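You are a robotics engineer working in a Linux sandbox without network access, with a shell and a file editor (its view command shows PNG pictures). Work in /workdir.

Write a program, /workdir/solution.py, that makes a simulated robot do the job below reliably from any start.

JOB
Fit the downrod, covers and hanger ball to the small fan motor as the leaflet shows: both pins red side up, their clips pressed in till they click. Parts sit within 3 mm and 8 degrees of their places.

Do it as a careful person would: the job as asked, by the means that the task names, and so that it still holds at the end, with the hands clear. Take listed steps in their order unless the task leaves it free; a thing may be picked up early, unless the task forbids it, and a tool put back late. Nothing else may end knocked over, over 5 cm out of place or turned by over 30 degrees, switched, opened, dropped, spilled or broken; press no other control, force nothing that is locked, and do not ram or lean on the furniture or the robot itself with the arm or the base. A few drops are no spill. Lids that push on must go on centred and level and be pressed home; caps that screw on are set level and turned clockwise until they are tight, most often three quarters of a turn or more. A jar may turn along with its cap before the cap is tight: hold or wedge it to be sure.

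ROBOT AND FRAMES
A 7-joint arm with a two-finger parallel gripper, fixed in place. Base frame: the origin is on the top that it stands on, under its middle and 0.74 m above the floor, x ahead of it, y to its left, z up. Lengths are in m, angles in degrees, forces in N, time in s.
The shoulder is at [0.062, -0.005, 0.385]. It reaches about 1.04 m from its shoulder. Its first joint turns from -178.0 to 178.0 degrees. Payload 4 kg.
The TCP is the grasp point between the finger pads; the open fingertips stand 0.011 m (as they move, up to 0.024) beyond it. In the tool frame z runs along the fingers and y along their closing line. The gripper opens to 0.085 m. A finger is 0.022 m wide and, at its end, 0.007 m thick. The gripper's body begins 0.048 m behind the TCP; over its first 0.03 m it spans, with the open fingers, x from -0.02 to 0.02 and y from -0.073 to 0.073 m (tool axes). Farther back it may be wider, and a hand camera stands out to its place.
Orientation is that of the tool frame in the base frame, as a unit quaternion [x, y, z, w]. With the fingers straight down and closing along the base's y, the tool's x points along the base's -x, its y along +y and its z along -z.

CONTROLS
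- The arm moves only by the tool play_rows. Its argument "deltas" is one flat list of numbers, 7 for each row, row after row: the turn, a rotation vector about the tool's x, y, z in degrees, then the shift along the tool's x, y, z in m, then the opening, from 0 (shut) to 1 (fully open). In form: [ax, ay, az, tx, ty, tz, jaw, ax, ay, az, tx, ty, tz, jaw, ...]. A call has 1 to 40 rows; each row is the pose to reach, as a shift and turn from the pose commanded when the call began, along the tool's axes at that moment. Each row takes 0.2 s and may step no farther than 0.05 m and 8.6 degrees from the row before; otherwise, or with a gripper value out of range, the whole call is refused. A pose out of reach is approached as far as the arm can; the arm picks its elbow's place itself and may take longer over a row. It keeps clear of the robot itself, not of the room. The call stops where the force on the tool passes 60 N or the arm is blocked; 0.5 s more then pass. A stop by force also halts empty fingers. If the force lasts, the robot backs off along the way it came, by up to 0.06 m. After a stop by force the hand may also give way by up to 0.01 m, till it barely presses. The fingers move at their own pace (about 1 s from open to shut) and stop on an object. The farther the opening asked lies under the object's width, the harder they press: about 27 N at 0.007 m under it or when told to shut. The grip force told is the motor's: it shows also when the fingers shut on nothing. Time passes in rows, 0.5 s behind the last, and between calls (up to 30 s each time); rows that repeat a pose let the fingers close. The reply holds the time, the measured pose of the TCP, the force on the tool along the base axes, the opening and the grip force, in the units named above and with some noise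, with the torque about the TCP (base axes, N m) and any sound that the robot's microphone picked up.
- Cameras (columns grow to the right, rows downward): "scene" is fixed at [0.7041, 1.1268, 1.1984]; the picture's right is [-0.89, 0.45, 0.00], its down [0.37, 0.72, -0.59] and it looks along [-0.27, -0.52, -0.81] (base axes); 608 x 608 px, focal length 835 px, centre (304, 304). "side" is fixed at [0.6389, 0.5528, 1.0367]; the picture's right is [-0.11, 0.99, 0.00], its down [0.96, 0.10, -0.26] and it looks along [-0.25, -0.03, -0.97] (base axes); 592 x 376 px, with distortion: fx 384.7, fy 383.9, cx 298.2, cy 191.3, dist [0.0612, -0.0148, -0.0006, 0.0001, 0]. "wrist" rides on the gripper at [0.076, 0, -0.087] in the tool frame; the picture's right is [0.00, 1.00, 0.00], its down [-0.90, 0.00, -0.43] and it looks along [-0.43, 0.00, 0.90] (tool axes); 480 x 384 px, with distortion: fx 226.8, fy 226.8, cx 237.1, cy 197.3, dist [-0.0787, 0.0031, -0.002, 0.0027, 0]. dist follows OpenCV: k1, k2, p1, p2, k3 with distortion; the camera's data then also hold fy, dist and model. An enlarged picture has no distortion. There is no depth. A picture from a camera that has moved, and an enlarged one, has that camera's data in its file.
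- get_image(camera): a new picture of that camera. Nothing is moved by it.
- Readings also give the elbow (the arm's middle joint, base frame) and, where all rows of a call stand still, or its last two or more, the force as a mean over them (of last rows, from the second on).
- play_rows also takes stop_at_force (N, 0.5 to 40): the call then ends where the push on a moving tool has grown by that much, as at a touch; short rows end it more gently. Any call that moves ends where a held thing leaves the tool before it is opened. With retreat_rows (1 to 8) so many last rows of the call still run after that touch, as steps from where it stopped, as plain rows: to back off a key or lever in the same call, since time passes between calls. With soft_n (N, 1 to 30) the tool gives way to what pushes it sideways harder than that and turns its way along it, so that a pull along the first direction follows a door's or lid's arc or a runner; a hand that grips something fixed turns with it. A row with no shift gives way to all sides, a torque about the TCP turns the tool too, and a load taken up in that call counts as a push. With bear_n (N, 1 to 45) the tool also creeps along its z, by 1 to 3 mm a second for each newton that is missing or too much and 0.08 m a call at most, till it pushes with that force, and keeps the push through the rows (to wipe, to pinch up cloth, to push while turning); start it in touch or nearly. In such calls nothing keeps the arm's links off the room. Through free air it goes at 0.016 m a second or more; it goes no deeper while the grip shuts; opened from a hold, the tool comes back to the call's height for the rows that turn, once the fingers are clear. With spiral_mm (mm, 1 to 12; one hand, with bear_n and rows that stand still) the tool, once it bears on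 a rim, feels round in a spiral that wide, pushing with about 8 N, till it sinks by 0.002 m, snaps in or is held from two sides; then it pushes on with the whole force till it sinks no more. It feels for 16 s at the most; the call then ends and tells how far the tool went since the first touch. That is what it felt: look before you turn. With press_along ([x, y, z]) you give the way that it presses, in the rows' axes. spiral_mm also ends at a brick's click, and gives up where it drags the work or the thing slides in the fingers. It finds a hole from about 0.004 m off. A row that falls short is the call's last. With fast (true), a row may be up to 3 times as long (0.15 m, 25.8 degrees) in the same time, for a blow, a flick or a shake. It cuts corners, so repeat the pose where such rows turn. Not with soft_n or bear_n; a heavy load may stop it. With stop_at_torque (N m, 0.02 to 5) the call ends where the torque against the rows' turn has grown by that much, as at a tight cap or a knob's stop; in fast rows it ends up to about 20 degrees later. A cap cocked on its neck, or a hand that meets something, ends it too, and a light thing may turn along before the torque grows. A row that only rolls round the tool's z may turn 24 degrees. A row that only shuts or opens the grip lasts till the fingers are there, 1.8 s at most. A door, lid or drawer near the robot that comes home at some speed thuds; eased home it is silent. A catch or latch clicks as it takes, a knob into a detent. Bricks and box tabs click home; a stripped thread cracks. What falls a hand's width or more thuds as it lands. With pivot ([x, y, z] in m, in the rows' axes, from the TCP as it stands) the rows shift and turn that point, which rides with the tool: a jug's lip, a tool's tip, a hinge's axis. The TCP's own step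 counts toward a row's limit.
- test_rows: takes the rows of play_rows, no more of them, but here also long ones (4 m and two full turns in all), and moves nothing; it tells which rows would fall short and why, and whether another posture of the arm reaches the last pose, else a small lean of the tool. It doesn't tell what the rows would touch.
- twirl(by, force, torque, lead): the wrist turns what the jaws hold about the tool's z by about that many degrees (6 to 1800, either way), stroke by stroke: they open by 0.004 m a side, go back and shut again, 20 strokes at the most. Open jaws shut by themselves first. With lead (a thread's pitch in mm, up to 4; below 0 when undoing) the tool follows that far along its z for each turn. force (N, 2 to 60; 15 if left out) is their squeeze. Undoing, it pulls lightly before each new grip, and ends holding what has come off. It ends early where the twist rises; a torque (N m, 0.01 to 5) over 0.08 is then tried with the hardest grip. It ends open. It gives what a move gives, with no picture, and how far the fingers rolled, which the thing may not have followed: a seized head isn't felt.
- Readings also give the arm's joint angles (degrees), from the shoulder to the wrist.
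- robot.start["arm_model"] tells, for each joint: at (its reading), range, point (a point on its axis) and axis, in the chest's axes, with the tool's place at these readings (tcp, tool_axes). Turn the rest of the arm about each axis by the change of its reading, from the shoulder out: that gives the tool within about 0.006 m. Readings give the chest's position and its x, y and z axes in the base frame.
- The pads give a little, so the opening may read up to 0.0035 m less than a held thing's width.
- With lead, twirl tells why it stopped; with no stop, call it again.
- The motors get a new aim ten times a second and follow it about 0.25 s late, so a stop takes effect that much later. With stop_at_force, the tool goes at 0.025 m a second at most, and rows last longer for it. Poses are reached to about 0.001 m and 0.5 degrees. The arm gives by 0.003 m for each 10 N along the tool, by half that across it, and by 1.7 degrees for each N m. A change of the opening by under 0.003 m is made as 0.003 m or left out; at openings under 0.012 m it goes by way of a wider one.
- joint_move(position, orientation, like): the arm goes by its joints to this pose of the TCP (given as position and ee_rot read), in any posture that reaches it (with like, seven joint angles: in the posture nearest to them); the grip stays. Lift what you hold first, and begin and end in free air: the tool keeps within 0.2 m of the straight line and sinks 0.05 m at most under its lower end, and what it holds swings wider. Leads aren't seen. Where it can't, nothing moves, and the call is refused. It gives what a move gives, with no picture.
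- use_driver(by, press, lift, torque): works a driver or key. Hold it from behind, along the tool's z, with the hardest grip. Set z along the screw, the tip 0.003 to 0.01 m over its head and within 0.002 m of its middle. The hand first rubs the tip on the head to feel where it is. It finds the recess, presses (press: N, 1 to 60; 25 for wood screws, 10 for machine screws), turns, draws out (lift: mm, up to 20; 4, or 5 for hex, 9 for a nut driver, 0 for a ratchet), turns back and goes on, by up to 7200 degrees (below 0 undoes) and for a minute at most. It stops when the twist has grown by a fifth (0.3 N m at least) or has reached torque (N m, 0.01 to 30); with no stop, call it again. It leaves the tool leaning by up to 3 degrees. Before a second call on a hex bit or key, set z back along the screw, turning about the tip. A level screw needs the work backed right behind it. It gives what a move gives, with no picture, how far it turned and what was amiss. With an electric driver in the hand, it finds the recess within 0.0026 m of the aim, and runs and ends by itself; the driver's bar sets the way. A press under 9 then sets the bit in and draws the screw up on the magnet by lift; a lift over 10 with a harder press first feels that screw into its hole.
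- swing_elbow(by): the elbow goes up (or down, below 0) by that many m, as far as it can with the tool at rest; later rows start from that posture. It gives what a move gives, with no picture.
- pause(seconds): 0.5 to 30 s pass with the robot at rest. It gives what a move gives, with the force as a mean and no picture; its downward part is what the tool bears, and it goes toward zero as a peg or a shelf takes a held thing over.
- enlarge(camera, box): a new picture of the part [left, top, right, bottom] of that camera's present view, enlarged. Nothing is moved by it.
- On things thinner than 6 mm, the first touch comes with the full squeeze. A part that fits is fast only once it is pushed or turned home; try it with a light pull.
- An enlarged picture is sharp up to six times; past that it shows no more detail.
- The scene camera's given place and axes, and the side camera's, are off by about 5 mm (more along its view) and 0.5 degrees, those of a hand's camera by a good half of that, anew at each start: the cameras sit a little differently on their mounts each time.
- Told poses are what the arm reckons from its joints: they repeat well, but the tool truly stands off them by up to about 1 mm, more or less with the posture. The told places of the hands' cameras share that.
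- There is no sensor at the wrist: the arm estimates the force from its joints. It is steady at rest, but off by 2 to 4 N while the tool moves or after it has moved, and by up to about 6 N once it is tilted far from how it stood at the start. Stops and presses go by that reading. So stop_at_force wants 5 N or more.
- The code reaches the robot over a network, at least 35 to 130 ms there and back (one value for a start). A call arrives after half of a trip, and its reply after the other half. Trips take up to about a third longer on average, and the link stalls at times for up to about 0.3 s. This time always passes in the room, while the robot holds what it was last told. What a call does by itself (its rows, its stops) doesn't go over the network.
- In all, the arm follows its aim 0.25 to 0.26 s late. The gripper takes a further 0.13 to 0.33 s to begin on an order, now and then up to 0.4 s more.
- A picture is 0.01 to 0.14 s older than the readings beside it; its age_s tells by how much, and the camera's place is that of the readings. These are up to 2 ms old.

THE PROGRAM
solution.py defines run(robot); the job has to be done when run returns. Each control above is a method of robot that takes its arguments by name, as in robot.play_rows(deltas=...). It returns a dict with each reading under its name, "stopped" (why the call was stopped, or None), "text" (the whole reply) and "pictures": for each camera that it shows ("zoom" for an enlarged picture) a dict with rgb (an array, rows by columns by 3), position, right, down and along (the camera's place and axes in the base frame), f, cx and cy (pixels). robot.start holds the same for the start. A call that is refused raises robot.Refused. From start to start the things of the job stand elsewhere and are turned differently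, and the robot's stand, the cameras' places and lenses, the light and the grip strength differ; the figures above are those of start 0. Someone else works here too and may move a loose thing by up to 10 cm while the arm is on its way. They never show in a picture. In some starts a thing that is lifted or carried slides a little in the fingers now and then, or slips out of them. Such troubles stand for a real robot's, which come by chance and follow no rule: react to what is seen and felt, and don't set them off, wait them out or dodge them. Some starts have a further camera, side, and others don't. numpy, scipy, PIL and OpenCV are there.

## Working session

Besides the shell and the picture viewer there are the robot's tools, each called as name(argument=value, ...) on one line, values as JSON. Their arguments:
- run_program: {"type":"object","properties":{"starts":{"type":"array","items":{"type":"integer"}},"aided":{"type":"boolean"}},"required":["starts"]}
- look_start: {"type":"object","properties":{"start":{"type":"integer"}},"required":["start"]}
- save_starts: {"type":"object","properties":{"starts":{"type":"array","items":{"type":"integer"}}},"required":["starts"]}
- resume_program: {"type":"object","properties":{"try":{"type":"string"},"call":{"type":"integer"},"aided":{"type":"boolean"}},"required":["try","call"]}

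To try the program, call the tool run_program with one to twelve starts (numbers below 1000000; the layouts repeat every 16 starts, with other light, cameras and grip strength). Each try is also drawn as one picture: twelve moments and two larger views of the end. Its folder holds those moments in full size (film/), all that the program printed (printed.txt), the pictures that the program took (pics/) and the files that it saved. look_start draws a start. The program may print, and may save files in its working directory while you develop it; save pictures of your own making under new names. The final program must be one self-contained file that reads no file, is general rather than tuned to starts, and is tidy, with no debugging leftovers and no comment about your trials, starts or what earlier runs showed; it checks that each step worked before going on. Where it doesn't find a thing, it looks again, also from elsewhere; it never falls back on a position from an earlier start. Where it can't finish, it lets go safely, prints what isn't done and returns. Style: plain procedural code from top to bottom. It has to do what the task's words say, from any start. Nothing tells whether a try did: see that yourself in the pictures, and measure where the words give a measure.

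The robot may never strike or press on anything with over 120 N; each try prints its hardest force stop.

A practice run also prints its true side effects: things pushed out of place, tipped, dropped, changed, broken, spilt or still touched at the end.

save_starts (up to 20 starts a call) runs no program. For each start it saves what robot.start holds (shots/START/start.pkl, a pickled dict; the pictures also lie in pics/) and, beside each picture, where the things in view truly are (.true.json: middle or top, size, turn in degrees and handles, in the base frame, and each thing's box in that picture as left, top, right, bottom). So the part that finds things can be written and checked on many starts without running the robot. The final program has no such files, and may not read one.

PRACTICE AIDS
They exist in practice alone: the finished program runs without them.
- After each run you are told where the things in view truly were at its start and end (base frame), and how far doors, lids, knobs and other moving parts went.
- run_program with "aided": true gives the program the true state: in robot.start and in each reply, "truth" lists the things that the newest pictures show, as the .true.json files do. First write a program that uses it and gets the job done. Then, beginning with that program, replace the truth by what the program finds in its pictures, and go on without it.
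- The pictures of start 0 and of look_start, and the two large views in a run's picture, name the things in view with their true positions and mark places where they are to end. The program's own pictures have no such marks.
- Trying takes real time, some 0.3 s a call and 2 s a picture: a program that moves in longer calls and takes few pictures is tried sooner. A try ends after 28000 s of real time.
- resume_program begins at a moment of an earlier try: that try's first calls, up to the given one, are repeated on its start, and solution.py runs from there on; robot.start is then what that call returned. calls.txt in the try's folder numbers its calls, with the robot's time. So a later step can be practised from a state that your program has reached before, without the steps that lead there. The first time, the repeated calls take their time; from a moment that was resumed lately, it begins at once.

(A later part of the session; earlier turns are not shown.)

```bash
cd /workdir && sed -n 1,300p src/h_fit.py
```

```text
# ---------------------------------------------------------------- places on the motor

# In the leaflet's order: what each part goes on, and its seat in that part's frame.
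SEATS = {"rod": ("motor", (0, 0, 91)), "lower pin": ("motor", (SLEEVE, 0, LOWER_HOLE)),
         "lower clip": ("lower pin", (-PIN_HOLE, 0, -9.8)), "cover": ("rod", (0, 0, -9)), "ring": ("cover", (0, 0, 62)),
         "canopy": ("cover", (0, 0, 72)), "ball": ("rod", (0, 0, 104)), "upper pin": ("ball", (SLEEVE, 0, BALL_HOLE)),
         "upper clip": ("upper pin", (-PIN_HOLE, 0, -9.8))}
# How far from its seat a part is halted to be lined up, and from where on it has entered its way there.
HALTS = dict(rod=(62, 46, 40, 35), pin=(58, 51, 48.5, 46), clip=(24, 21, 18, 15.3), cover=(185, 168, 163, 112),
             ring=(120, 104, 36, 30), canopy=(110, 94, 24, 19), ball=(72, 60, 55, 51))
ENTRY = dict(rod=32, pin=42, clip=12, cover=160, ring=99, canopy=89, ball=48)
# The point of a part to look at while it is fitted, and how much round it.
FOCUS = dict(rod=((0, 0, 10), 110), pin=((-30, 0, 0), 90), clip=((0, 3, 12), 55), cover=((0, 0, 45), 150),
             ring=((0, 0, 0), 100), canopy=((0, 0, 20), 150), ball=((0, 0, 15), 100))
# How far a fitted part may have shifted since it was last seen.
PLAY = dict(rod=(0.2, 0.2, 0.2, 0.6, 0.6, 1), pin=(0.8, 0.3, 0.3, 2.5, 0.6, 0.6), clip=(1, 1, 1.5, 3, 3, 4),
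            cover=(0.6, 0.6, 0.5, 0.6, 0.6, 1), ring=(0.6, 0.6, 1, 1, 1, 1), canopy=(0.8, 0.8, 1, 1, 1, 1),
            ball=(0.8, 0.8, 0.4, 0.7, 0.7, 1.5))
IN_THE_FINGERS = np.array([1.5, 0.4, 1.5, 1.5, 3, 1.5])


def way_out(name):
    """The direction, in the part's frame, from which it is pushed to its seat."""
    return X if kind(name) == "pin" else Z


def seat_of(name, short=0.0):
    """Where a part is to end, or so far short of that. A clip stands upright in its pin's hole, however the pin has rolled."""
    host, place = SEATS[name]
    T = things[host]["T"]
    if kind(name) == "clip":
        hole, upright = [-PIN_HOLE, 0, 0], seat_of(host)
        T = shift(carry(T, hole) - carry(upright, hole)) @ upright
    return T @ shift(place + short * way_out(name))


def off_seat(name):
    return inverse(seat_of(name)) @ pose_of(name)


def misfit(name):
    """How far a part is short of its seat, how far beside the way to it, and by how much it is turned."""
    D = off_seat(name)
    short = float(D[:3, 3] @ way_out(name))
    angle = angle_between(D[:3, 2], Z) if things[name]["shape"].get("plain") else apart(D, np.eye(4))[1]
    return short, float(np.linalg.norm(D[:3, 3] - short * way_out(name))), angle


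def roll_of(name):
    """How far a pin or a clip is turned about the pin's axis."""
    return heading(off_seat(name)[1:3, 1])


def is_seated(name):
    short, beside, angle = misfit(name)
    return np.hypot(short, beside) < 2.5 and angle < (4 if name in ("rod", "ball") else 6)


def is_entered(name):
    """Whether the part is so far on its way that it can only be moved along it."""
    short, beside, _ = misfit(name)
    return -10 < short < ENTRY[kind(name)] and beside < 12


def is_done(name):
    thing = things[name]
    return not thing["held"] and not thing.get("lost") and ("clicked" in thing if kind(name) == "clip" else is_seated(name))


# ---------------------------------------------------------------- watching the part at hand

def hosts_of(name):
    """The fitted parts to measure along with this one, each allowed its play, and the motor if it is near."""
    host = SEATS[name][0]
    free = [n for n in (host, "ball" if name == "upper clip" else "rod") if n not in ("motor", name)]
    for n in free:
        doubt(things[n], PLAY[kind(n)])
    return list(dict.fromkeys(free)), ["motor"] if name in ("rod", "lower pin", "lower clip", "cover") else []


def doubt_grip(body, way, spread):
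    return doubt(body, spread, inverse(body["T"]) @ shift(way["pinch"]))


def slid_guesses(name):
    """Ways in which the held part may have slid down or swung between the pads, or been squared up by them."""
    thing = things[name]
    pinch, down, starts = thing["way"]["pinch"], unit(-tool_now()[2, :3] * [1, 0, 1]), [thing["T"]]
    if kind(name) == "pin":
        face = max((side * thing["T"][:3, k] for k in (1, 2) for side in (1, -1)), key=lambda normal: normal[1])
        starts = [turned_about(thing["T"], pinch, aligning(face, Y))] + starts * (angle_between(face, Y) > 4)
    poses = [shift(length * down) @ turned_about(T, pinch, turn(Y, angle))
             for T, angle, length in product(starts, range(-36, 37, 9), (0, 5, 10, 15))]
    return [doubt_grip(dict(T=T, shape=thing["shape"], held=True), thing["way"], 2 * IN_THE_FINGERS) for T in poses]


def finds_it_slid(name):
    """Looks whether the held part sits quite differently from what was thought, and if so takes note of that."""
    thing = things[name]
    views = both_cameras(middle_of(name), frame_size(thing["shape"]) + 30)
    before = best_fit(views, [thing], [thing], bystanders(), (0,))[0]
    quality, _, body = likeliest(views, name, slid_guesses(name))
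    if quality < max(SEEN, before + 0.04):
        return False
    thing.update(T=body["T"], anchor=body["T"], quality=0.0)
    return True


def sees_load(name, free=(), fixed=(), wider=0.0):
    """Measures how the held part sits in the fingers, together with the given things. Returns whether it is seen.

    The wrist camera alone tells little of a part's place between the pads: it only corrects what both cameras saw last."""
    thing, (point, size) = things[name], FOCUS[kind(name)]
    for again in (True, False):
        views = both_cameras(carry(pose_of(name), point), size + wider)
        wrist, scene = (share_in_sight(view, name) for view in views)
        if wrist + scene < 0.2:
            return True
        slack = 1.0 if scene > 0.2 else 0.1 if kind(name) == "clip" else 0.4
        thing["T"] = thing["T" if scene > 0.2 else "anchor"]
        doubt_grip(thing, thing["way"], IN_THE_FINGERS * [slack, 1, slack, 1, slack, 1])
        quality = observe(views, [name, *free], fixed)
        if quality > max(0.7, thing["quality"] - 0.07) or not (again and finds_it_slid(name)):
            break
    thing.update(quality=quality, anchor=thing["T" if scene > 0.2 else "anchor"])
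    return quality > SEEN


def look_at_load(name, wider=0.0):
    """Measures the held part against what it is to go on."""
    if not sees_load(name, *hosts_of(name), wider):
        raise Trouble(f"the {name} is not seen in the fingers")


def has_slid(name):
    """Whether the part sits in the fingers too differently from the grip that was planned."""
    way = things[name]["way"]
    distance, angle = apart(*(T @ shift(way["pinch"]) for T in (way["T"], inverse(things[name]["T"]))))
    return distance > 3 or angle > 6


def follow_motor():
    """Measures whether the motor has slid on the board, with the rod in it."""
    motor = doubt(things["motor"], [2, 2, 0.02, 0.01, 0.01, 0.7])
    before = motor["T"]
    observe(both_cameras(carry(before, [0, 0, 105]), 90), ["motor"])
    things["rod"]["T"] = motor["T"] @ inverse(before) @ things["rod"]["T"]


def sees_in_place(name):
    """Measures a part that rests on the motor against what it rests on. Returns whether it is seen."""
    thing = doubt(things[name], 3 * np.array(PLAY[kind(name)]))
    free, fixed = hosts_of(name)
    thing["quality"] = observe(both_cameras(middle_of(name), frame_size(thing["shape"]) + 25), [name, *free], fixed)
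    return thing["quality"] > SEEN


def look_at_resting(name):
    thing = things[name]
    if is_entered(name):
        sees_in_place(name)
    else:
        tilt = 4 if kind(name) == "pin" else 2
        doubt_resting(thing, [1, 1, 0.7, 2, 2, 2] if kind(name) == "clip" else [2, 2, 1, tilt, tilt, 3])
        thing["quality"] = observe(both_cameras(middle_of(name), frame_size(thing["shape"])), [name])
    if thing["quality"] < SEEN:
        thing["lost"] = True
        raise Trouble(f"the {name} is not seen where it was")


def inspect_pin(name):
    """Looks down on a pin in its hole for how far it is in and where its red face points."""
    thing, seat = things[name], seat_of(name)
    head = carry(thing["T"], 5.5 * X)
    look_from(head, heading(seat[:3, 0]), 0, 200)
    follow_motor() if name == "lower pin" else observe(both_cameras(middle_of("ball"), 120), *hosts_of(name))
    guesses = [doubt(dict(T=seat_of(name, short) @ turn(X, roll), shape=thing["shape"], held=False), [3, 0.5, 0.5, 8, 1, 1])
               for roll in range(0, 360, 15) for short in {0, 6 * round(misfit(name)[0] / 6), 6}]
    quality, _, body = likeliest(both_cameras(middle_of(name), 110), name, guesses)
    thing.update(T=body["T"], lost=quality < SEEN)


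def look_at_fitted(name):
    """Measures a part that has been let go on the motor, if need be from other sides; if it is not there, it is lost."""
    thing, short = things[name], misfit(name)[0]
    sunk = shift(-short * seat_of(name)[:3, 2]) @ thing["T"]
    guesses = [thing["T"]] if kind(name) in ("pin", "clip") or short < 1 else [sunk, thing["T"]]
    for azimuth in (None, 0, 90, -90):
        if azimuth is not None:
            look_from(middle_of(name), outward(middle_of(name)) + azimuth, -5, 260)
        for thing["T"] in guesses:
            thing["lost"] = not sees_in_place(name)
            if not thing["lost"]:
                return


# ---------------------------------------------------------------- taking and laying down

def steer(name, pose, **how):
    """Moves the held part from where it is seen to be to the pose."""
    return glide(pose @ inverse(pose_of(name)) @ rig["aim"], **how)


def withdraw(distance=50.0):
    """Takes the open hand away by the clearest of a few straight ways."""
    back, closing = -rig["aim"][:3, 2], rig["aim"][:3, 1]

    def room(way):
        poses = [shift(way * h) @ tool_now() for h in (3, 7, 12, 20, 30, distance)]
        return sum(min(hand_room(T, rig["width"], ["table"]), 4) for T in poses) - 100 * (not in_reach(poses[-1], 3))

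    inward = unit((rig["arm"]["points"][0] - rig["aim"][:3, 3]) * [1, 1, 0])
    ways = [Z, back, unit(back + Z), unit(back + 0.5 * inward), unit(Z + 0.5 * inward), unit(back - 0.5 * back[2] * Z)]
    way = max(ways, key=room)
    glide(shift(10 * unit(way - closing * (way @ closing))) @ rig["aim"], shift(way * distance) @ rig["aim"], pace=8)


def let_go(name):
    """Opens the fingers, for a clip no wider than the rod beside it allows, and takes the hand away."""
    thing = things[name]
    thing.update(T=pose_of(name), held=False)
    for opening in (5.5, 6.5, 8) if kind(name) == "clip" else (thing["way"]["opening"],):
        if rig["width"] < thing["gripped"] + 2:
            set_jaws(opening)
    withdraw()


def pick(name, way):
    """Comes down on the part and takes it. Returns False if it turns out not to lie as the grip needs it."""
    thing = things[name]
    if kind(name) == "clip":
        look_from(middle_of(name), heading(-thing["T"][:3, 0]), 25, 190)
        look_at_resting(name)
    set_jaws(way["opening"])
    travel(above(thing["T"] @ way["T"], 45))
    for height in (15, 0):
        look_at_resting(name)
        onto = thing["T"] @ way["T"]
        if np.isinf(cost_of_taking(name, way, onto, -0.8)):
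            return False
        if glide(above(onto, height) @ inverse(tool_now()) @ rig["aim"], pace=3 if height else 1.5, stop_at_force=8):
            raise Trouble(f"the hand met something on its way to the {name}")
    in_hand = shift((inverse(tool_now()) @ onto)[:3, 3] * [1, 0, 1]) @ inverse(way["T"])
    set_jaws(max(0.0, way["width"] - 8))
    if rig["width"] > way["width"] + 1:
        glide(rig["aim"], dwell=3)
    if not max(0.5, way["width"] - 4) < rig["width"] < way["width"] + 2.5:
        set_jaws(way["opening"])
        raise Trouble(f"the fingers did not close on the {name}")
    thing.update(T=in_hand, anchor=in_hand, held=True, way=way, gripped=rig["width"])
    return True


def lift(name):
    glide(shift(0, 0, 30) @ rig["aim"], raised(rig["aim"], 45), pace=4)
    if not sees_load(name):
        raise Trouble(f"the {name} is not seen in the fingers")


def sidesteps(name, step):
    """Small steps to the sides of a part's way in, first across the edges of the cross holes."""
    first = Z if kind(name) == "pin" else X
    return [step * k * side for k in (1, 2, 3) for side in (first, -first, Y, -Y)]


def lay_down(name, place):
    """Sets the held part down by feel, then looks how it has come to rest."""
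    travel(shift(0, 0, 45) @ place @ inverse(things[name]["T"]))
    for height in (28, 14) if kind(name) in ("rod", "clip") else (6,):
        sees_load(name)
        steer(name, shift(0, 0, height) @ place, pace=4, stop_at_force=6)
    for aside in [0 * X] + sidesteps(name, 0.5):
        steer(name, shift(0, 0, -0.5) @ place @ shift(aside), pace=1.2, stop_at_force=6)
        if kind(name) != "clip" or pose_of(name)[2, 3] < place[2, 3] + 4:
            break
        steer(name, shift(0, 0, 13) @ place @ shift(aside), pace=2)
    let_go(name)
    if kind(name) != "clip":
        look_from(middle_of(name), outward(middle_of(name)), -10, 260)
        if not recognise(name, things[name]["T"], fallen=True):
            things[name]["lost"] = True


def put_aside(name):
    """Lays the held part down on an open spot: upright if the grip allows that, else as it hangs."""
    part, way = kind(name), present_grip(name)
    for gap, rest in product((0, 12), (rests(part)[0], grounded(part, pose_of(name)))):
        for poses in places(name, rest) if clears_floor(part, shift(0, 0, gap) @ rest, way) else []:
            for _, place in cheapest(poses, lambda T: cost_of_taking(name, way, shift(0, 0, gap) @ T @ way["T"], -0.8), 18):
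                return lay_down(name, shift(0, 0, gap) @ place)
    raise Impasse(f"there is no place to put the {name} down")


def goals_for(name, first, last=0.0):
    """The ways through which the part may go, from so far short of its seat to so far.

    A symmetric part may go in with a spin; a pin that lies rolled in its hole may be left with some of that roll."""
    options = [(0, 0, 0)]
    if things[name]["shape"].get("plain"):
        options = [(0, spin, 0) for spin in range(0, 360, 15)]
```

```bash
cd /workdir && sed -n 300,600p src/h_fit.py
```

```text
        options = [(0, spin, 0) for spin in range(0, 360, 15)]
    elif name in ("rod", "ball"):
        options = [(abs(wrapped(spin - heading(off_seat(name)[:3, 0]))), spin, 0) for spin in (0, 180)]
    elif kind(name) == "pin" and is_entered(name):
        options += [(5 * abs(roll), 0, roll) for roll in range(-150, 151, 15) if abs(roll) < abs(roll_of(name)) - 20]
    stops = [last, *[-2] * (kind(name) == "clip"), *np.linspace(last, first, int((first - last) / 45) + 2)[1:]]
    return [dict(cost=cost, spin=spin, roll=roll, short=last,
                 poses=[seat_of(name, short) @ turn(Z, spin) @ turn(X, roll) for short in stops]) for cost, spin, roll in options]


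def aimed(name, way, goal):
    """The grip together with where it is to leave the part. A symmetric part's turn is counted from that goal."""
    thing, spin = things[name], turn(Z, goal["spin"])
    thing["T"] = thing["T"] @ inverse(spin)
    return dict(way, T=spin @ way["T"], short=goal["short"], roll=goal["roll"])


def exchange(name):
    """Names the other end of the rod its top, or gives the name of the first pin or clip to the second."""
    if name == "rod":
        things[name]["T"] = things[name]["T"] @ shift(0, 0, ROD_LENGTH) @ turn(Y, 180)
    else:
        twin = name.replace("lower", "upper")
        things[name], things[twin] = things[twin], things[name]


def choose_plan(name):
    """A grip, then either the goal to push the part to or the place to lay it down for a better grip."""
    if is_entered(name):
        return plan_taking(name, goals_for(name, max(misfit(name)[0], 0)), relay=False)
    choice = not things[name]["held"] and name in ("rod", "lower pin", "lower clip")
    for last, relay in product((0, 14) if kind(name) == "pin" else (0,), (False, True)):
        for _ in range(1 + choice):
            if plan := plan_taking(name, goals_for(name, HALTS[kind(name)][0], last), relay):
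                return plan
            if choice:
                exchange(name)
    return None


def fetch(name):
    """Gets the part into a grip in which it can be fitted."""
    for _ in range(10):
        lost = [n for n, thing in things.items() if thing.get("lost")]
        if lost and not held():
            search(lost, [middle_of(n) for n in lost])
        plan, entered = choose_plan(name), is_entered(name)
        if plan is None and held():
            free_hand()
            continue
        if plan is None:
            raise Impasse(f"there is no way to take the {name}")
        way, goal, place = plan
        if goal:
            way = aimed(name, way, goal)
        if held():
            things[name].update(way=way, anchor=things[name]["T"])
        elif not pick(name, way):
            continue
        elif not entered:
            lift(name)
        if not has_slid(name):
            if goal:
                return
            lay_down(name, place)
    raise Trouble(f"the {name} could not be taken")


# ---------------------------------------------------------------- fitting parts

def push(name, short, force, pace=1.5):
    """Pushes the held part on till it is so far short of its seat. Returns whether it met that force first."""
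    way = seat_of(name)[:3, :3] @ way_out(name)
    return glide(shift(way * (short - misfit(name)[0])) @ rig["aim"], pace=pace, stop_at_force=force)


def shows_clip(name, stations):
    """Whether the scene camera sees the clip at the first of these stations, and the hand can go through them all."""
    tools = [seat_of(name) @ shift(station) @ inverse(things[name]["T"]) for station in stations]
    points = hand_points(rig["width"])
    if not can_stand(tools[0], 4) or any(clearance(carry(T, points)) < 3 for T in steps_through(tools, 8)):
        return False
    view = dict(make_view(rig["cameras"]["scene"], "scene"), tool=tools[0], links=links(postures(tools[0], rig["joints"])[0], 14))
    return share_in_sight(view, name) > 0.45


def stations_of(name):
    """Where the part is halted on its way in, from its seat. A clip is first held where both cameras see it."""
    halts = [short * way_out(name) for short in HALTS[kind(name)]]
    if kind(name) != "clip":
        return halts
    beside = np.array([-30.0, 0, 44])
    ways = [[beside]] + [[beside + farther, beside] for farther in ((0, 0, 40), (-40, 0, 0), (-30, -40, 40), (-40, 0, 60), (-80, -40, 40))]
    return next((way for way in ways if shows_clip(name, way)), ways[0]) + halts


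def bring_in(name):
    """Carries the held part to its way in and along that till it is about to enter. Returns False if it slides on the way."""
    stations = stations_of(name)
    travel(seat_of(name) @ shift(stations[0]) @ inverse(things[name]["T"]))
    for here, onward in zip(stations, stations[1:]):
        look_at_load(name, wider=2 * np.linalg.norm(np.cross(here, way_out(name))))
        if has_slid(name) and not is_entered(name):
            return False
        if steer(name, seat_of(name) @ shift(onward), pace=3, stop_at_force=8):
            break
    return True


def roll_upright(name):
    """Rolls a pin, by its head or by its clip, till it stands as this grip is to leave it."""
    pin, most = name.replace("clip", "pin"), 5 if kind(name) == "clip" else 90
    for _ in range(4):
        look_at_load(name)
        roll = max(roll_of(pin), roll_of(name), key=abs) - things[name]["way"]["roll"]
        if abs(roll) < 3.5:
            return
        axis, angles = pose_of(pin), np.linspace(0, -np.clip(0.9 * roll, -most, most), 2 + int(abs(roll) / 10))[1:]
        glide(*[turned_about(rig["aim"], axis[:3, 3], turn(axis[:3, 0], a)) for a in angles], pace=1, stop_at_force=8)


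def slide_home(name):
    """Pushes the part to its seat; where it catches on an edge, eases it back and tries a little to the side.

    A pin goes in short strokes, since one that has caught pushes the motor along."""
    end, caught, tries = things[name]["way"]["short"], np.inf, 0
    length, beyond, slack, step = (8, 1.2, 1.2, 0.5) if kind(name) == "pin" else (200, 0.6, 3.5, 0.9)
    for _ in range(40):
        left = misfit(name)[0]
        target = max(end - beyond, caught - length / 2 if left > caught else left - length)
        stopped = push(name, target, min(7 + tries / 2, 10))
        if name == "lower pin":
            follow_motor()
        look_at_load(name)
        left = misfit(name)[0]
        if left < end + slack * (2 if stopped else 1):
            return
        if stopped or left > target + (2 if kind(name) == "pin" else 3.5):
            push(name, left + (3 if stopped else 5), 15)
            if left < caught - 2:
                if kind(name) != "pin":
                    look_at_load(name)
                    steer(name, seat_of(name, misfit(name)[0]), pace=1, stop_at_force=12)
                line, tries = rig["aim"][:3, 3], 0
            if tries == len(sidesteps(name, step)):
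                break
            axes = seat_of(name)[:3, :3]
            aside = ((line - rig["aim"][:3, 3]) @ axes + sidesteps(name, step)[tries]) * (1 - way_out(name))
            glide(shift(axes @ aside) @ rig["aim"], pace=1)
            caught, tries = left, tries + 1
    raise Trouble(f"the {name} does not slide home")


def find_hole(name):
    """Sinks the clip's straight leg into the pin's hole."""
    for aside in sidesteps(name, 0.6)[:6]:
        push(name, min(misfit(name)[0], 5), 6, pace=0.8)
        look_at_load(name)
        short, beside, _ = misfit(name)
        if short < 8 and beside < 2.2:
            return
        if short < 11.5 or abs(roll_of(SEATS[name][0])) > 10:
            break
        push(name, HALTS["clip"][-2], 15)
        look_at_load(name)
        steer(name, seat_of(name, HALTS["clip"][-1]) @ shift(aside), pace=3, stop_at_force=8)
    raise Trouble(f"the {name} does not find the pin's hole")


def press_down(name):
    """Presses the clip down in small steps till it is heard to snap, and takes the load off again.

    Under load the arm gives way to the side, which would twist the clip; each step makes up for that."""
    short, pin_out = misfit(name)[0], max(0.0, misfit(SEATS[name][0])[0] - 0.6)
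    seat = seat_of(name, short) @ shift(-pin_out, 0, 0)
    down, centring = -seat[:3, 2], shift(seat[:3, 3] - pose_of(name)[:3, 3])
    unloaded, line, bias = centring @ rig["aim"], carry(centring, rig["tool"][:3, 3]), rig["force"]

    def depth():
        return (rig["tool"][:3, 3] - line) @ down

    def step(length):
        off = line - rig["tool"][:3, 3]
        glide(shift(off + (length - off @ down) * down) @ rig["aim"], pace=0.7)

    for _ in range(24):
        if "snap" in rig["heard"] or np.linalg.norm(rig["force"] - bias) > 32 or depth() > short + 7:
            break
        step(1.2)
    glide(shift(down * (depth() + 0.3)) @ unloaded, pace=1.5)
    step(0)


def click_home(name):
    rig["heard"] = ""
    find_hole(name)
    press_down(name)
    if "snap" not in rig["heard"]:
        raise Trouble(f"the {name} did not click")
    things[name]["clicked"] = True
    roll_upright(name)


def fit_held(name):
    """Fits the part that is held, lets go and looks at it. Does nothing more if it slides on its way there."""
    if not is_entered(name):
        if not bring_in(name):
            return
    elif kind(name) == "pin":
        roll_upright(name)
    else:
        look_at_load(name)
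        steer(name, seat_of(name, misfit(name)[0] + 0.5), pace=3, stop_at_force=8)
    click_home(name) if kind(name) == "clip" else slide_home(name)
    let_go(name)
    look_at_fitted(name)


def back_off(name):
    """Gets the hand away from the work. A part that would stay where it is on its way in is left there."""
    if not held():
        return withdraw()
    short, beside, _ = misfit(name)
    if is_entered(name) and dict(clip="clicked" in things[name], pin=short < 22).get(kind(name), True):
        let_go(name)
    elif beside < 12 and short < HALTS[kind(name)][0]:
        push(name, HALTS[kind(name)][0], 15)


def free_hand():
    """Lets go of what is held, if anything: where it is, or else on the board."""
    if held():
        back_off(held())
    if held():
        put_aside(held())


def recover(name):
    """After trouble, backs off and looks at what may have been upset. A clip is kept in the fingers."""
    back_off(name)
    if held() and kind(name) != "clip":
        put_aside(name)
    elif not held() and is_entered(name):
        look_at_fitted(name)
    if kind(name) == "clip":
        inspect_pin(SEATS[name][0])


def fit_part(name):
    """Fetches the part, fits it and checks it, and for a clip its pin too; tries anew when something goes wrong."""
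    pin, troubled = name.replace("clip", "pin"), False
    for _ in range(12):
        try:
            if troubled:
                recover(name)
            troubled = False
            if pin != name and not is_done(pin):
                free_hand()
                fit_part(pin)
            if is_done(name):
                return
            fetch(name)
            fit_held(name)
        except Impasse:
            raise
        except Trouble as trouble:
            print(f"Trying again: {trouble}.")
            troubled = True
    raise Impasse(f"the {name} could not be fitted")


def survey():
    """Finds the kit, measures the cameras on it and finds the parts."""
    find_kit()
    calibrate()
    over(230, -50)
    calibrate_scene_camera()
    for name in ("lower clip", "upper clip"):
        things[name] = estimate(holder_poses(name)[0], PLAY["clip"], SHAPES["clip"])
    search(["cover", "canopy", "rod", "ball", "ring", "lower pin", "upper pin"])


def run(robot):
    set_up(robot)
    left = list(SEATS)
    try:
        survey()
        while left:
            fit_part(left[0])
            left.pop(0)
    except (Trouble, robot.Refused) as trouble:
        print(f"Stopped: {trouble}. Not fitted: {', '.join(left)}.")
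    with suppress(Trouble, robot.Refused):
        free_hand()
        glide(raised(rig["aim"], 60), stop_at_force=15)
    amiss = [name for name in SEATS if name not in left and not is_done(name)]
    if amiss:
        print(f"No longer seen to sit right: {', '.join(amiss)}.")
```

```bash
cd /workdir && cat src/c_vision.py
```

```text
# ---------------------------------------------------------------- fitting outlines to pictures

def doubt(body, spread, axes=np.eye(4)):
    """Takes the body's pose as known but for this spread along and about the axes, which are given in its own frame."""
    R, p = axes[:3, :3], axes[:3, 3]
    motions = np.block([[R, np.radians(np.cross(p, R.T)).T], [np.zeros((3, 3)), R]]) * spread
    body.update(prior=body["T"].copy(), trust=inverse(motions @ motions.T))
    if body["shape"] and body["shape"].get("plain"):
        body["trust"][5, 5] += 100   # nothing shows how it is turned about its axis
    return body


def estimate(T, spread, shape=None, held=False):
    """A pose that fitting may improve. That of a held thing is given in the tool frame."""
    return doubt(dict(T=T.copy(), shape=shape, held=held), spread)


def rely_on(body, slack):
    """Takes the last fit as what is known of the pose from now on, with some slack."""
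    body.update(prior=body["T"].copy(), trust=inverse(body["scatter"] + np.diag(np.square(slack))))


def camera_pose(picture):
    T = shift(1000 * np.asarray(picture["position"]))
    axes = np.column_stack([picture["right"], picture["down"], picture["along"]])
    T[:3, :3] = Rotation.from_matrix(axes).as_matrix()
    return T


def make_view(picture, camera):
    """An undistorted picture with all that is needed to project into it."""
    f, cx, cy = picture["f"], picture["cx"] - 0.5, picture["cy"] - 0.5
    rgb = np.ascontiguousarray(picture["rgb"], np.uint8)
    if picture.get("dist") is not None:
        lens = np.array([[f, 0, cx], [0, picture.get("fy", f), cy], [0, 0, 1]])
        rgb = cv2.undistort(rgb, lens, np.asarray(picture["dist"], float), None,
                            np.array([[f, 0, cx], [0, f, cy], [0, 0, 1]]))
    soft = cv2.GaussianBlur(np.sqrt(rgb.astype(np.float32) + 8), (0, 0), 0.8)
    gx, gy = (cv2.Scharr(soft, -1, i, 1 - i) / 32 for i in (1, 0))
    told = camera_pose(picture)
    return dict(camera=camera, rgb=rgb, gx=gx, gy=gy, f=f, centre=np.array([cx, cy]), told=told,
                grain=max(0.03, 2.5 * float(np.percentile(np.linalg.norm(gx, axis=2), 40))),
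                lens=rig["lens"][camera], drift=estimate(rig["drift"], [0.7] * 3 + [0.1] * 3), links=links(rig["joints"], 14),
                tool=told @ inverse(rig["mount"]) if camera == "wrist" else rig["tool"].copy(), width=rig["width"])


def true_tool(view):
    """Where the tool stood; the drift is what the arm's own reckoning is off by."""
    return view["tool"] @ view["drift"]["T"]


def eye_pose(view):
    return (true_tool(view) @ rig["mount"] if view["camera"] == "wrist" else view["told"]) @ view["lens"]["T"]


def project(view, points):
    local = carry(inverse(eye_pose(view)), points)
    return view["f"] * local[..., :2] / np.maximum(local[..., 2:], 1.0) + view["centre"]


def on_plane(view, pixels, height):
    """Where the rays through these pixels meet a level plane."""
    eye = eye_pose(view)
    flat = (np.asarray(pixels, float) - view["centre"]) / view["f"]
    rays = flat @ eye[:3, :2].T + eye[:3, 2]
    return eye[:3, 3] + rays * (height - eye[2, 3]) / np.minimum(rays[..., 2:], -1e-3)


def in_picture(view, pixels, border=2):
    rows, columns = view["rgb"].shape[:2]
    return np.all((pixels >= border) & (pixels <= np.array([columns, rows]) - 1 - border), axis=-1)


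def sample(image, pixels):
    """Bilinear samples at a two-dimensional array of pixels."""
    return cv2.remap(image, pixels.astype(np.float32), None, cv2.INTER_LINEAR)


def placed(body, view):
    return true_tool(view) @ body["T"] if body["held"] else body["T"]


def hidden(points, eye, shape, T):
    """Which points a shape standing at T hides from the eye."""
    back = inverse(T)
    points = carry(back, points)
    sight = carry(back, eye) - points
    rays = unit(sight)
    middle, radius = shape["bound"]
    nearest = np.sum((middle - points) * rays, axis=1)
    half = np.sqrt(np.maximum(radius ** 2 + nearest ** 2 - np.sum((middle - points) ** 2, axis=1), 0))
    first, last = np.maximum(nearest - half, 0.5), np.minimum(nearest + half, np.linalg.norm(sight, axis=1) - 25)
    meets = np.flatnonzero((half > 0) & (last > first))
    steps = first[meets, None] + (last - first)[meets, None] * np.linspace(0, 1, 70) ** 1.3
    covered = np.zeros(len(points), bool)
    covered[meets] = shape["solid"](points[meets, None] + steps[..., None] * rays[meets, None]).any(axis=1)
    return covered


def in_sight(view, points, bodies):
    """The indices of the points that lie in the picture and that neither the robot nor these bodies hide."""
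    eye = eye_pose(view)[:3, 3]
    seen = np.flatnonzero(in_picture(view, project(view, points)))
    if view["camera"] == "scene":
        off_ray = np.cross(unit(points[seen] - eye)[:, None], view["links"] - eye)
        nearer = np.linalg.norm(view["links"] - eye, axis=1) < np.linalg.norm(points[seen] - eye, axis=1)[:, None]
        seen = seen[~np.any(nearer & (np.linalg.norm(off_ray, axis=2) < 50), axis=1)]
        seen = seen[~hidden(points[seen], eye, STAND, np.eye(4))]
    hand = hand_shape(view["width"] if view["width"] > 3 else -2)   # nothing is made out through a mere slit
    for shape, pose in [(b["shape"], placed(b, view)) for b in bodies] + [(hand, true_tool(view))]:
        seen = seen[~hidden(points[seen], eye, shape, pose)]
    return seen


def outline(view, body, others=()):
    """Points and tangents, in the body's frame, of the edges that the view should show."""
    T = placed(body, view)
    points, tangents = edges_from(body["shape"], carry(inverse(T), eye_pose(view)[:3, 3]))
    seen = in_sight(view, carry(T, points), [body] + [other for other in others if other is not body])
    return points[seen], tangents[seen]


def pixels_and_normals(view, body, points, tangents):
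    T = placed(body, view)
    pixels = project(view, carry(T, points))
    along = unit(project(view, carry(T, points + 0.1 * tangents)) - pixels)
    return pixels, along[:, ::-1] * [1, -1]


def pixels_per_mm(view, body):
    return view["f"] / np.linalg.norm(carry(placed(body, view), body["shape"]["bound"][0]) - eye_pose(view)[:3, 3])


def sides(view, body):
    """How many pixels beside the outline its edges lie: a wire has two."""
    half = WIRE / 2 * pixels_per_mm(view, body)
    return (-half, half) if "wire" in body["shape"] else (0.0,)


def edge_strength(view, pixels, normals, offsets):
    """Contrast across the outline, at these offsets along each normal, in units of the picture's grain."""
    total = 0
    for aside in (-1.2, 0, 1.2):
        spots = (pixels + aside * normals[:, ::-1] * [-1, 1])[:, None] + offsets[:, None] * normals[:, None]
        total = total + sample(view["gx"], spots) * normals[:, :1, None] + sample(view["gy"], spots) * normals[:, 1:, None]
    return np.linalg.norm(total, axis=2) / (3 * view["grain"])


def nearest_edges(view, body, pixels, normals, reach):
    """For each outline point the offset of the likeliest edge within reach, and how clear it is (0 to 1)."""
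    offsets, halves = np.arange(-np.ceil(reach) - 1, np.ceil(reach) + 2), sides(view, body)
    strength = np.prod([edge_strength(view, pixels, normals, offsets + h) for h in halves], axis=0) ** (1 / len(halves))
    before, here, after = strength[:, :-2], strength[:, 1:-1], strength[:, 2:]
    clear = np.where((here >= before) & (here > after), here ** 2 / (here ** 2 + 2.5), 0)
    best = np.argmax(clear * here ** 0.3 * np.exp(-(offsets[1:-1] / reach) ** 2), axis=1)
    a, b, c, clear = (v[np.arange(len(best)), best] for v in (before, here, after, clear))
    return offsets[1:-1][best] + np.clip((c - a) / np.maximum(4 * b - 2 * a - 2 * c, 1e-6), -0.5, 0.5), clear


def support(view, body, others=(), reach=1.6):
    """The share of the body's outline in sight that lies on edges of the picture, and the share that is in sight."""
    points, tangents = outline(view, body, others)
    if len(points) < 12:
        return 0.0, 0.0
    offsets, clear = nearest_edges(view, body, *pixels_and_normals(view, body, points, tangents), reach)
    return float(np.mean(clear * (np.abs(offsets) <= reach))), min(1.0, len(points) / len(body["shape"]["lines"]))


def edge_maps(view):
    """For twelve directions, how clearly an edge crosses each near every pixel."""
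    if "maps" not in view:
        xx, xy, yy = (np.sum(view[a] * view[b], axis=2) for a, b in (("gx", "gx"), ("gx", "gy"), ("gy", "gy")))
        energy = xx + yy
        sharp = energy / (energy + 0.6 * cv2.dilate(energy, np.ones((3, 3))) + 5 * view["grain"] ** 2) / (energy + 1e-9)
        view["maps"] = []
        for a in np.arange(12) * np.pi / 12:
            c, s = float(np.cos(a)), float(np.sin(a))
            along = c * c * xx + 2 * c * s * xy + s * s * yy
            response = 1.6 * sharp * along * (along / (energy + 1e-9)) ** 4
            view["maps"].append(cv2.GaussianBlur(cv2.dilate(response, np.ones((2, 2))), (0, 0), 1.0))
    return view["maps"]


def colour_maps(view):
    """How well every pixel matches each of the parts' colours."""
    if "colours" not in view:
        r, g, b = np.moveaxis(cv2.GaussianBlur(view["rgb"].astype(np.float32) + 4, (0, 0), 0.8), -1, 0)

        def between(value, none, full):
            return np.clip((value - none) / (full - none), 0, 1)

        grey = between(g / b, 1.48, 1.34) * between(r / g, 0.8, 0.9) * between(r / g, 1.25, 1.15)
        black = between(g, 150, 105) * between(g - r, 12, 6) * between(r - b, 40, 25)
        view["colours"] = dict(grey=grey, other=1 - grey, white=grey * between(g, 60, 110), black=black,
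                               red=between(r / g, 1.25, 1.7) * between(g / b, 2.0, 1.6),
                               brass=between(g / b, 1.6, 2.1) * between(r / g, 0.95, 1.05))
    return view["colours"]


def patches(part, T, eye):
    """The colours and points by which a part standing at T is known from the eye."""
    sight = unit(carry(inverse(T), eye))
    return [(colour, carry(T, points)) for colour, points, facing in PAINT[part] if facing is None or sight @ facing > 0.3]


def slide(maps, pixels, reach):
    """The mean of each map at its pixel, for every shift of the pixels by up to reach."""
    side = 2 * reach + 1
    total = np.zeros((side, side), np.float32)
    for image, (u, v) in zip(maps, (np.floor(pixels + 1).astype(int) - reach).tolist()):
        window = image[max(v, 0):max(v + side, 0), max(u, 0):max(u + side, 0)]
        if window.size:
            total[max(-v, 0):max(-v, 0) + window.shape[0], max(-u, 0):max(-u, 0) + window.shape[1]] += window
    return total / max(len(pixels), 1)


def shift_scores(view, body, pixels, normals, reach):
    """How well an outline lies on the edges when shifted by each step up to reach pixels."""
    maps = [edge_maps(view)[k] for k in np.round(np.arctan2(normals[:, 1], normals[:, 0]) / np.pi * 12).astype(int) % 12]
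    return np.mean([slide(maps, pixels + half * normals, reach) for half in sides(view, body)], axis=0)


def best_shift(view, body, pixels, normals, reach):
    reach = int(np.ceil(reach))
    score = shift_scores(view, body, pixels, normals, reach)
    steps = np.arange(-reach, reach + 1) / reach
    row, column = np.unravel_index(np.argmax(score * (1 - 0.1 * (steps ** 2 + steps[:, None] ** 2))), score.shape)
    return np.array([column - reach, row - reach], float)


def solve(matches, unknowns, tolerance):
    """Moves the unknown poses so that the matched outline points fall on their edges."""
    where = {id(u): slice(6 * i, 6 * i + 6) for i, u in enumerate(unknowns)}
    for _ in range(3):
        errors = [inverse(u["prior"]) @ u["T"] for u in unknowns]
        H = block_diag(*[u["trust"] for u in unknowns])
        g = H @ np.concatenate([np.r_[E[:3, 3], turn_vector(E)] for E in errors])
        for view, body, points, normals, targets, clear in matches:
            T = inverse(eye_pose(view)) @ placed(body, view)
            local = carry(T, points)
            flat = local[:, :2] / local[:, 2:]
            miss = np.sum((view["f"] * flat + view["centre"] - targets) * normals, axis=1)
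            pull = view["f"] / local[:, 2:] * np.c_[normals, -np.sum(flat * normals, axis=1)]
            J = np.zeros((len(points), len(g)))
            to_tool = inverse(true_tool(view)) @ eye_pose(view)
            drifts = int(body["held"]) - int(view["camera"] == "wrist")
            for u, way, at in ((body, pull @ T[:3, :3], points), (view["lens"], -pull, local),
                               (view["drift"], drifts * pull @ to_tool[:3, :3].T, carry(to_tool, local))):
                if id(u) in where:
                    J[:, where[id(u)]] = np.c_[way, np.radians(np.cross(at, way))]
            noise = 0.3 ** 2 + (0.1 * pixels_per_mm(view, body)) ** 2
            weight = clear / (1 + (miss / tolerance) ** 2) ** 2 * 16 / (len(points) + 40) / noise
            H += J.T @ (J * weight[:, None])
            g += J.T @ (miss * weight)
        scatter = inverse(H)
        step = -scatter @ g
        for u in unknowns:
            part = where[id(u)]
            u.update(T=u["T"] @ shift(step[part][:3]) @ turn(step[part][3:]), scatter=scatter[part, part])


def fit(pairs, unknowns, search=0.0, others=(), reaches=(9, 6, 4, 2.5, 2)):
    """Fits the unknowns to pairs of a view and a body, after a coarse search over so many mm.

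    Returns each pair's support and share in sight."""
    for step, reach in enumerate(([None] if search else []) + list(reaches)):
        if step % 2 == 0 or search and step == 1:
            outlines = [(view, body, *outline(view, body, others)) for view, body in pairs]
        matches = []
        for view, body, points, tangents in outlines:
            if len(points) >= 12:
                pixels, normals = pixels_and_normals(view, body, points, tangents)
                if reach is None:
                    jump, clear = best_shift(view, body, pixels, normals, search * pixels_per_mm(view, body)), 0.5
                else:
                    offsets, clear = nearest_edges(view, body, pixels, normals, reach)
                    jump = offsets[:, None] * normals
                matches.append((view, body, points, normals, pixels + jump, clear))
        solve(matches, unknowns, 0.7 * (reach or 1e3))
    return np.array([support(view, body, others) for view, body in pairs])
```

```bash
cd /workdir && cat src/g_find.py; cat t/full.py; cat build.sh; ./build.sh t/full.py; echo built
```

```text
# ---------------------------------------------------------------- measuring parts

SEEN = 0.55   # the agreement from which a part counts as seen


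def tool_now():
    return rig["tool"] @ rig["drift"]


def pose_of(name):
    return tool_now() @ things[name]["T"] if things[name]["held"] else things[name]["T"]


def middle_of(name):
    return carry(pose_of(name), things[name]["shape"]["bound"][0])


def bystanders(but=None):
    """What may stand between a camera and a part."""
    return [thing for name, thing in things.items() if name != but and not thing.get("lost")]


def share_in_sight(view, name):
    return len(outline(view, things[name], bystanders())[0]) / len(things[name]["shape"]["lines"])


def both_cameras(point, size):
    wrist, scene = close_up("wrist", point, size), close_up("scene", point, size)
    scene["drift"] = wrist["drift"]
    return [wrist, scene]


def frame_size(shape):
    return 2.3 * shape["bound"][1] + 20


def doubt_resting(body, spread):
    """Doubts a pose along and about the base's axes through the middle of the part."""
    return doubt(body, spread, inverse(body["T"]) @ shift(carry(body["T"], body["shape"]["bound"][0])))


def agreement(found):
    """The share of an outline that lies on edges, over several views, each counted by how much of it it shows.

    A view that agrees counts for more than one that doesn't, since something unknown may stand in that one's way."""
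    weights = np.minimum(found[:, 1], 0.3) * (0.3 + found[:, 0])
    return float(found[:, 0] @ weights / max(weights.sum(), 0.15))


def best_fit(views, bodies, free, others, searches):
    """Fits the free bodies, the drift and the scene camera, with ever wider searches while a body sits badly.

    Changes nothing; returns the first body's agreement, and each unknown with its fitted pose."""
    unknowns = [*free, views[0]["drift"], views[1]["lens"]]
    start, best = [u["T"] for u in unknowns], None
    for search in searches:
        found = fit([(view, body) for body in bodies for view in views], unknowns, search, others)
        quality = [agreement(rows) for rows in found.reshape(len(bodies), len(views), 2)]
        if best is None or sum(quality) > sum(best[0]) + 0.03:
            best = quality, [(u, u["T"]) for u in unknowns]
        for u, T in zip(unknowns, start):
            u["T"] = T
        if min(best[0]) > 0.75:
            break
    return best[0][0], best[1]


def observe(views, free, fixed=()):
    """Refits the free things to the views, and the arm's drift by the fixed ones.

    Returns the agreement of the first of the free things; if that one is not seen, nothing is changed."""
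    bodies = [things[name] for name in (*free, *fixed)]
    quality, fitted = best_fit(views, bodies, bodies[:len(free)], bystanders(), (0, 4, 12))
    if quality > SEEN:
        for unknown, T in fitted:
            unknown["T"] = T
        rig["drift"] = views[0]["drift"]["T"]
    return quality


def match(view, part, body, points, tangents, reach):
    """Slides an outline and the part's colours over the picture by up to reach mm. Returns the best score and its shift."""
    steps = int(reach * pixels_per_mm(view, body))
    scores = shift_scores(view, body, *pixels_and_normals(view, body, points, tangents), steps)
    colours = patches(part, placed(body, view), eye_pose(view)[:3, 3])
    for colour, probes in colours:
        weight = 0.35 if colour == "other" else 0.6
        scores *= 1 - weight + weight * slide([colour_maps(view)[colour]] * len(probes), project(view, probes), steps)
    _, score, _, jump = cv2.minMaxLoc(scores)
    telling = part != "pin" or any(colour == "red" for colour, _ in colours)
    return score * (1.0 if telling else 0.75), np.subtract(jump, steps)


def tint(views, part, body, others):
    """How well the colours at a part's place match its own, in the views that show them."""
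    matches = {}
    for view in views:
        for colour, probes in patches(part, placed(body, view), eye_pose(view)[:3, 3]):
            probes = probes[in_sight(view, probes, others)]
            if len(probes):
                matches.setdefault(colour, []).append(sample(colour_maps(view)[colour], project(view, probes)[None]).mean())
    return float(np.mean([np.mean(values) for values in matches.values()] or [1.0]))


def likeliest(views, name, guesses):
    """Fits the most promising of these guesses at a part. Returns the best one's agreement, its tint and itself."""
    part, others, rated = kind(name), bystanders(name), []

    def promise(body):
        outlines = [(view, *outline(view, body, others)) for view in views]
        return sum(match(view, part, body, points[::2], tangents[::2], 4)[0] for view, points, tangents in outlines if len(points) > 24)

    for body in sorted(guesses, key=promise, reverse=True)[:5]:
        quality, fitted = best_fit(views, [body], [body], others, (0, 5))
        body["T"] = fitted[0][1]
        rated.append((quality, 0.4 + 0.6 * tint(views, part, body, others), body))
    return max(rated, key=lambda rating: rating[0] * rating[1])


# ---------------------------------------------------------------- finding the parts

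def attitudes(part, fallen):
    """For each way that a part may rest, its poses turned about the vertical."""
    found = []
    for rest in rests(part)[:None if fallen else 1]:
        upright, large = abs(rest[2, 2]) > 0.999, SHAPES[part]["bound"][1] > 50
        step = 360 if upright and part not in ("ball", "clip") else 5 if large else 12
        rolls = (0, 90, 180, 270) if part == "pin" and rest[2, 2] > 0.9 else (0,)
        found.append([turn(Z, yaw) @ rest @ turn(X, roll) for yaw in range(0, 180 if upright and part != "clip" else 360, step) for roll in rolls])
    return found


def scan(view, part, spots, poses, reach):
    """Slides the part in each pose over the picture, up to reach mm from each spot. Returns pairs of score and pose."""
    shape, eye, found = SHAPES[part], eye_pose(view)[:3, 3], []
    for spot, pose in product(spots, poses):
        body = dict(T=shift(spot) @ pose, shape=shape, held=False)
        points, tangents = edges_from(shape, carry(inverse(body["T"]), eye))
        chosen = np.linspace(0, len(points) - 1, 130).astype(int)
        chosen = chosen[~hidden(carry(body["T"], points[chosen]), eye, shape, body["T"])]
        score, jump = match(view, part, body, points[chosen], tangents[chosen], reach)
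        middle = carry(body["T"], shape["bound"][0])
        found.append((score, shift(on_plane(view, project(view, middle) + jump, middle[2]) - middle) @ body["T"]))
    return found


def best_first(found, least):
    return [T for score, T in sorted(found, key=lambda pair: -pair[0]) if score > least]


def sweep(view, part, fallen):
    """Scans all of the board and the table round it that the view shows. Returns poses, the likeliest first."""
    found = []
    for poses in attitudes(part, fallen):
        pitch = np.clip(2600 / carry(poses[0], SHAPES[part]["skin"])[:, 2].max(), 25, 130)
        spots = carry(kit(), [(x + pitch / 2, y + pitch / 2, BOARD_TOP) for x in np.arange(-450, 450, pitch)
                              for y in np.arange(-225, 165, pitch)])
        found += scan(view, part, spots[in_picture(view, project(view, spots), -pitch / 3)], poses, 0.6 * pitch)
    return best_first(found, 0.25)


def floor_gap(T, shape):
    """How far a part at T is above the board and the table."""
    x, y, z = carry(inverse(kit()) @ T, shape["skin"]).T
    return np.min(z - BOARD_TOP * (SHAPES["board"]["distance"](np.c_[x, y, 0 * z + 1]) < 0))


def variants(part, T, eye):
    """Guesses at a part that is seen at about T: turned about its axis and, at the board's edge, tilted."""
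    shape = SHAPES[part]
    middle = carry(T, shape["bound"][0])
    edge = np.abs(carry(inverse(kit()), middle)[:2] - SHAPES["board"]["bound"][0][:2]) - [360, 160]
    astride = bool(abs(edge.max()) < shape["bound"][1])
    if part == "pin":
        tilts = [turn(np.cross(Z, T[:3, 0]), tilt) for tilt in (0, -6, -12, 9, 17, 24)]
        spins = [turn(X, roll) for roll in (0, 90, 180, 270)]
    else:
        tilts = [turn(kit()[:3, 1 - np.argmax(edge)], tilt) for tilt in (0, 12, -12)]
        spins = [turn(Z, spin) for spin in (range(0, 180, 15) if part in ("rod", "ball") else (0,))]
    guesses = []
    for (tilt, on_table), spin in product([(tilts[0], True)] * astride + [(tilt, False) for tilt in tilts[:9 if astride else 1]], spins):
        pose = turned_about(T @ spin, middle, tilt)
        for _ in range(2):
            gap = carry(pose, shape["skin"])[:, 2].min() if on_table else floor_gap(pose, shape)
            pose = shift((middle - eye) * gap / (eye[2] - middle[2])) @ pose
        guesses.append(doubt_resting(dict(T=pose, shape=shape, held=False), [3, 3, 2, *[5 if astride else 2] * 2, 8]))
    return guesses


def recognise(name, T, fallen=None):
    """Looks closely for a part at T or, if told whether it may have fallen, in any pose there. Returns whether it is found."""
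    part, shape = kind(name), SHAPES[kind(name)]
    middle = carry(T, shape["bound"][0])
    views = both_cameras(middle, frame_size(shape) + 15)
    guesses = [doubt_resting(dict(T=T, shape=shape, held=False), [3, 3, 2, 2, 2, 8])]
    if fallen is not None:
        poses = [pose for poses in attitudes(part, fallen) for pose in poses]
        rough = best_first(scan(views[0], part, [[*middle[:2], BOARD_TOP]], poses, 20), 0.15)[:4]
        guesses = [guess for pose in rough for guess in variants(part, pose, eye_pose(views[0])[:3, 3])]
    if guesses:
        quality, colour, body = likeliest(views, name, guesses)
        if max(quality * colour, quality - 0.3) > (0.78 if part == "clip" else 0.58) and is_vacant(name, body["T"]):
            things[name] = dict(body, quality=quality)
            return True
    return False


def look_for(name, view, poses, fallen):
    """Looks at the part's holder and then at the first few different places of these poses. Returns whether it is found."""
    if any(recognise(name, T) for T in holder_poses(name)):
        return True
    tried = []
    for T in poses():
        middle = carry(T, SHAPES[kind(name)]["bound"][0])
        new = len(tried) < 4 and all(np.linalg.norm(middle - other) > 20 for other in tried)
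        if new and is_vacant(name, T) and len(in_sight(view, middle[None], bystanders(name))):
            tried.append(middle)
            if recognise(name, T, fallen):
                return True
    return False


def search(names, near=()):
    """Looks down on the table from one place after another, first over the given points, till the parts are found."""
    missing, fallen = list(names), len(near) > 0
    lookouts = [carry(inverse(kit()), point)[:2] for point in near]
    for x, y in lookouts + [(230, -50), (-230, -50), (0, -130), (330, -150), (-330, -150), (150, 60), (-150, 60)]:
        with suppress(Trouble):
            over(x, y)
            view = mosaic()
            swept = cache(lambda part: sweep(view, part, fallen))
            missing = [name for name in missing if not look_for(name, view, lambda: swept(kind(name)), fallen)]
        if not missing:
            return
    raise Impasse("not found: " + ", ".join(missing))


_run = run
def run(robot):
    try: _run(Traced(robot))
    except Exception:
        log(traceback.format_exc()); print(traceback.format_exc()[-400:])
    log('END real', int(time.time() - _t0))
#!/bin/bash
# build.sh [test.py]: concatenates src into solution.py (with dev tracing and a test's run() if given); always refreshes core.py
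cd /workdir; cat src/*.py > core.py
if [ -n "$1" ]; then cat core.py t/trace.py $1 > solution.py; else cp core.py solution.py; fi
python3 -m py_compile solution.py
built
```

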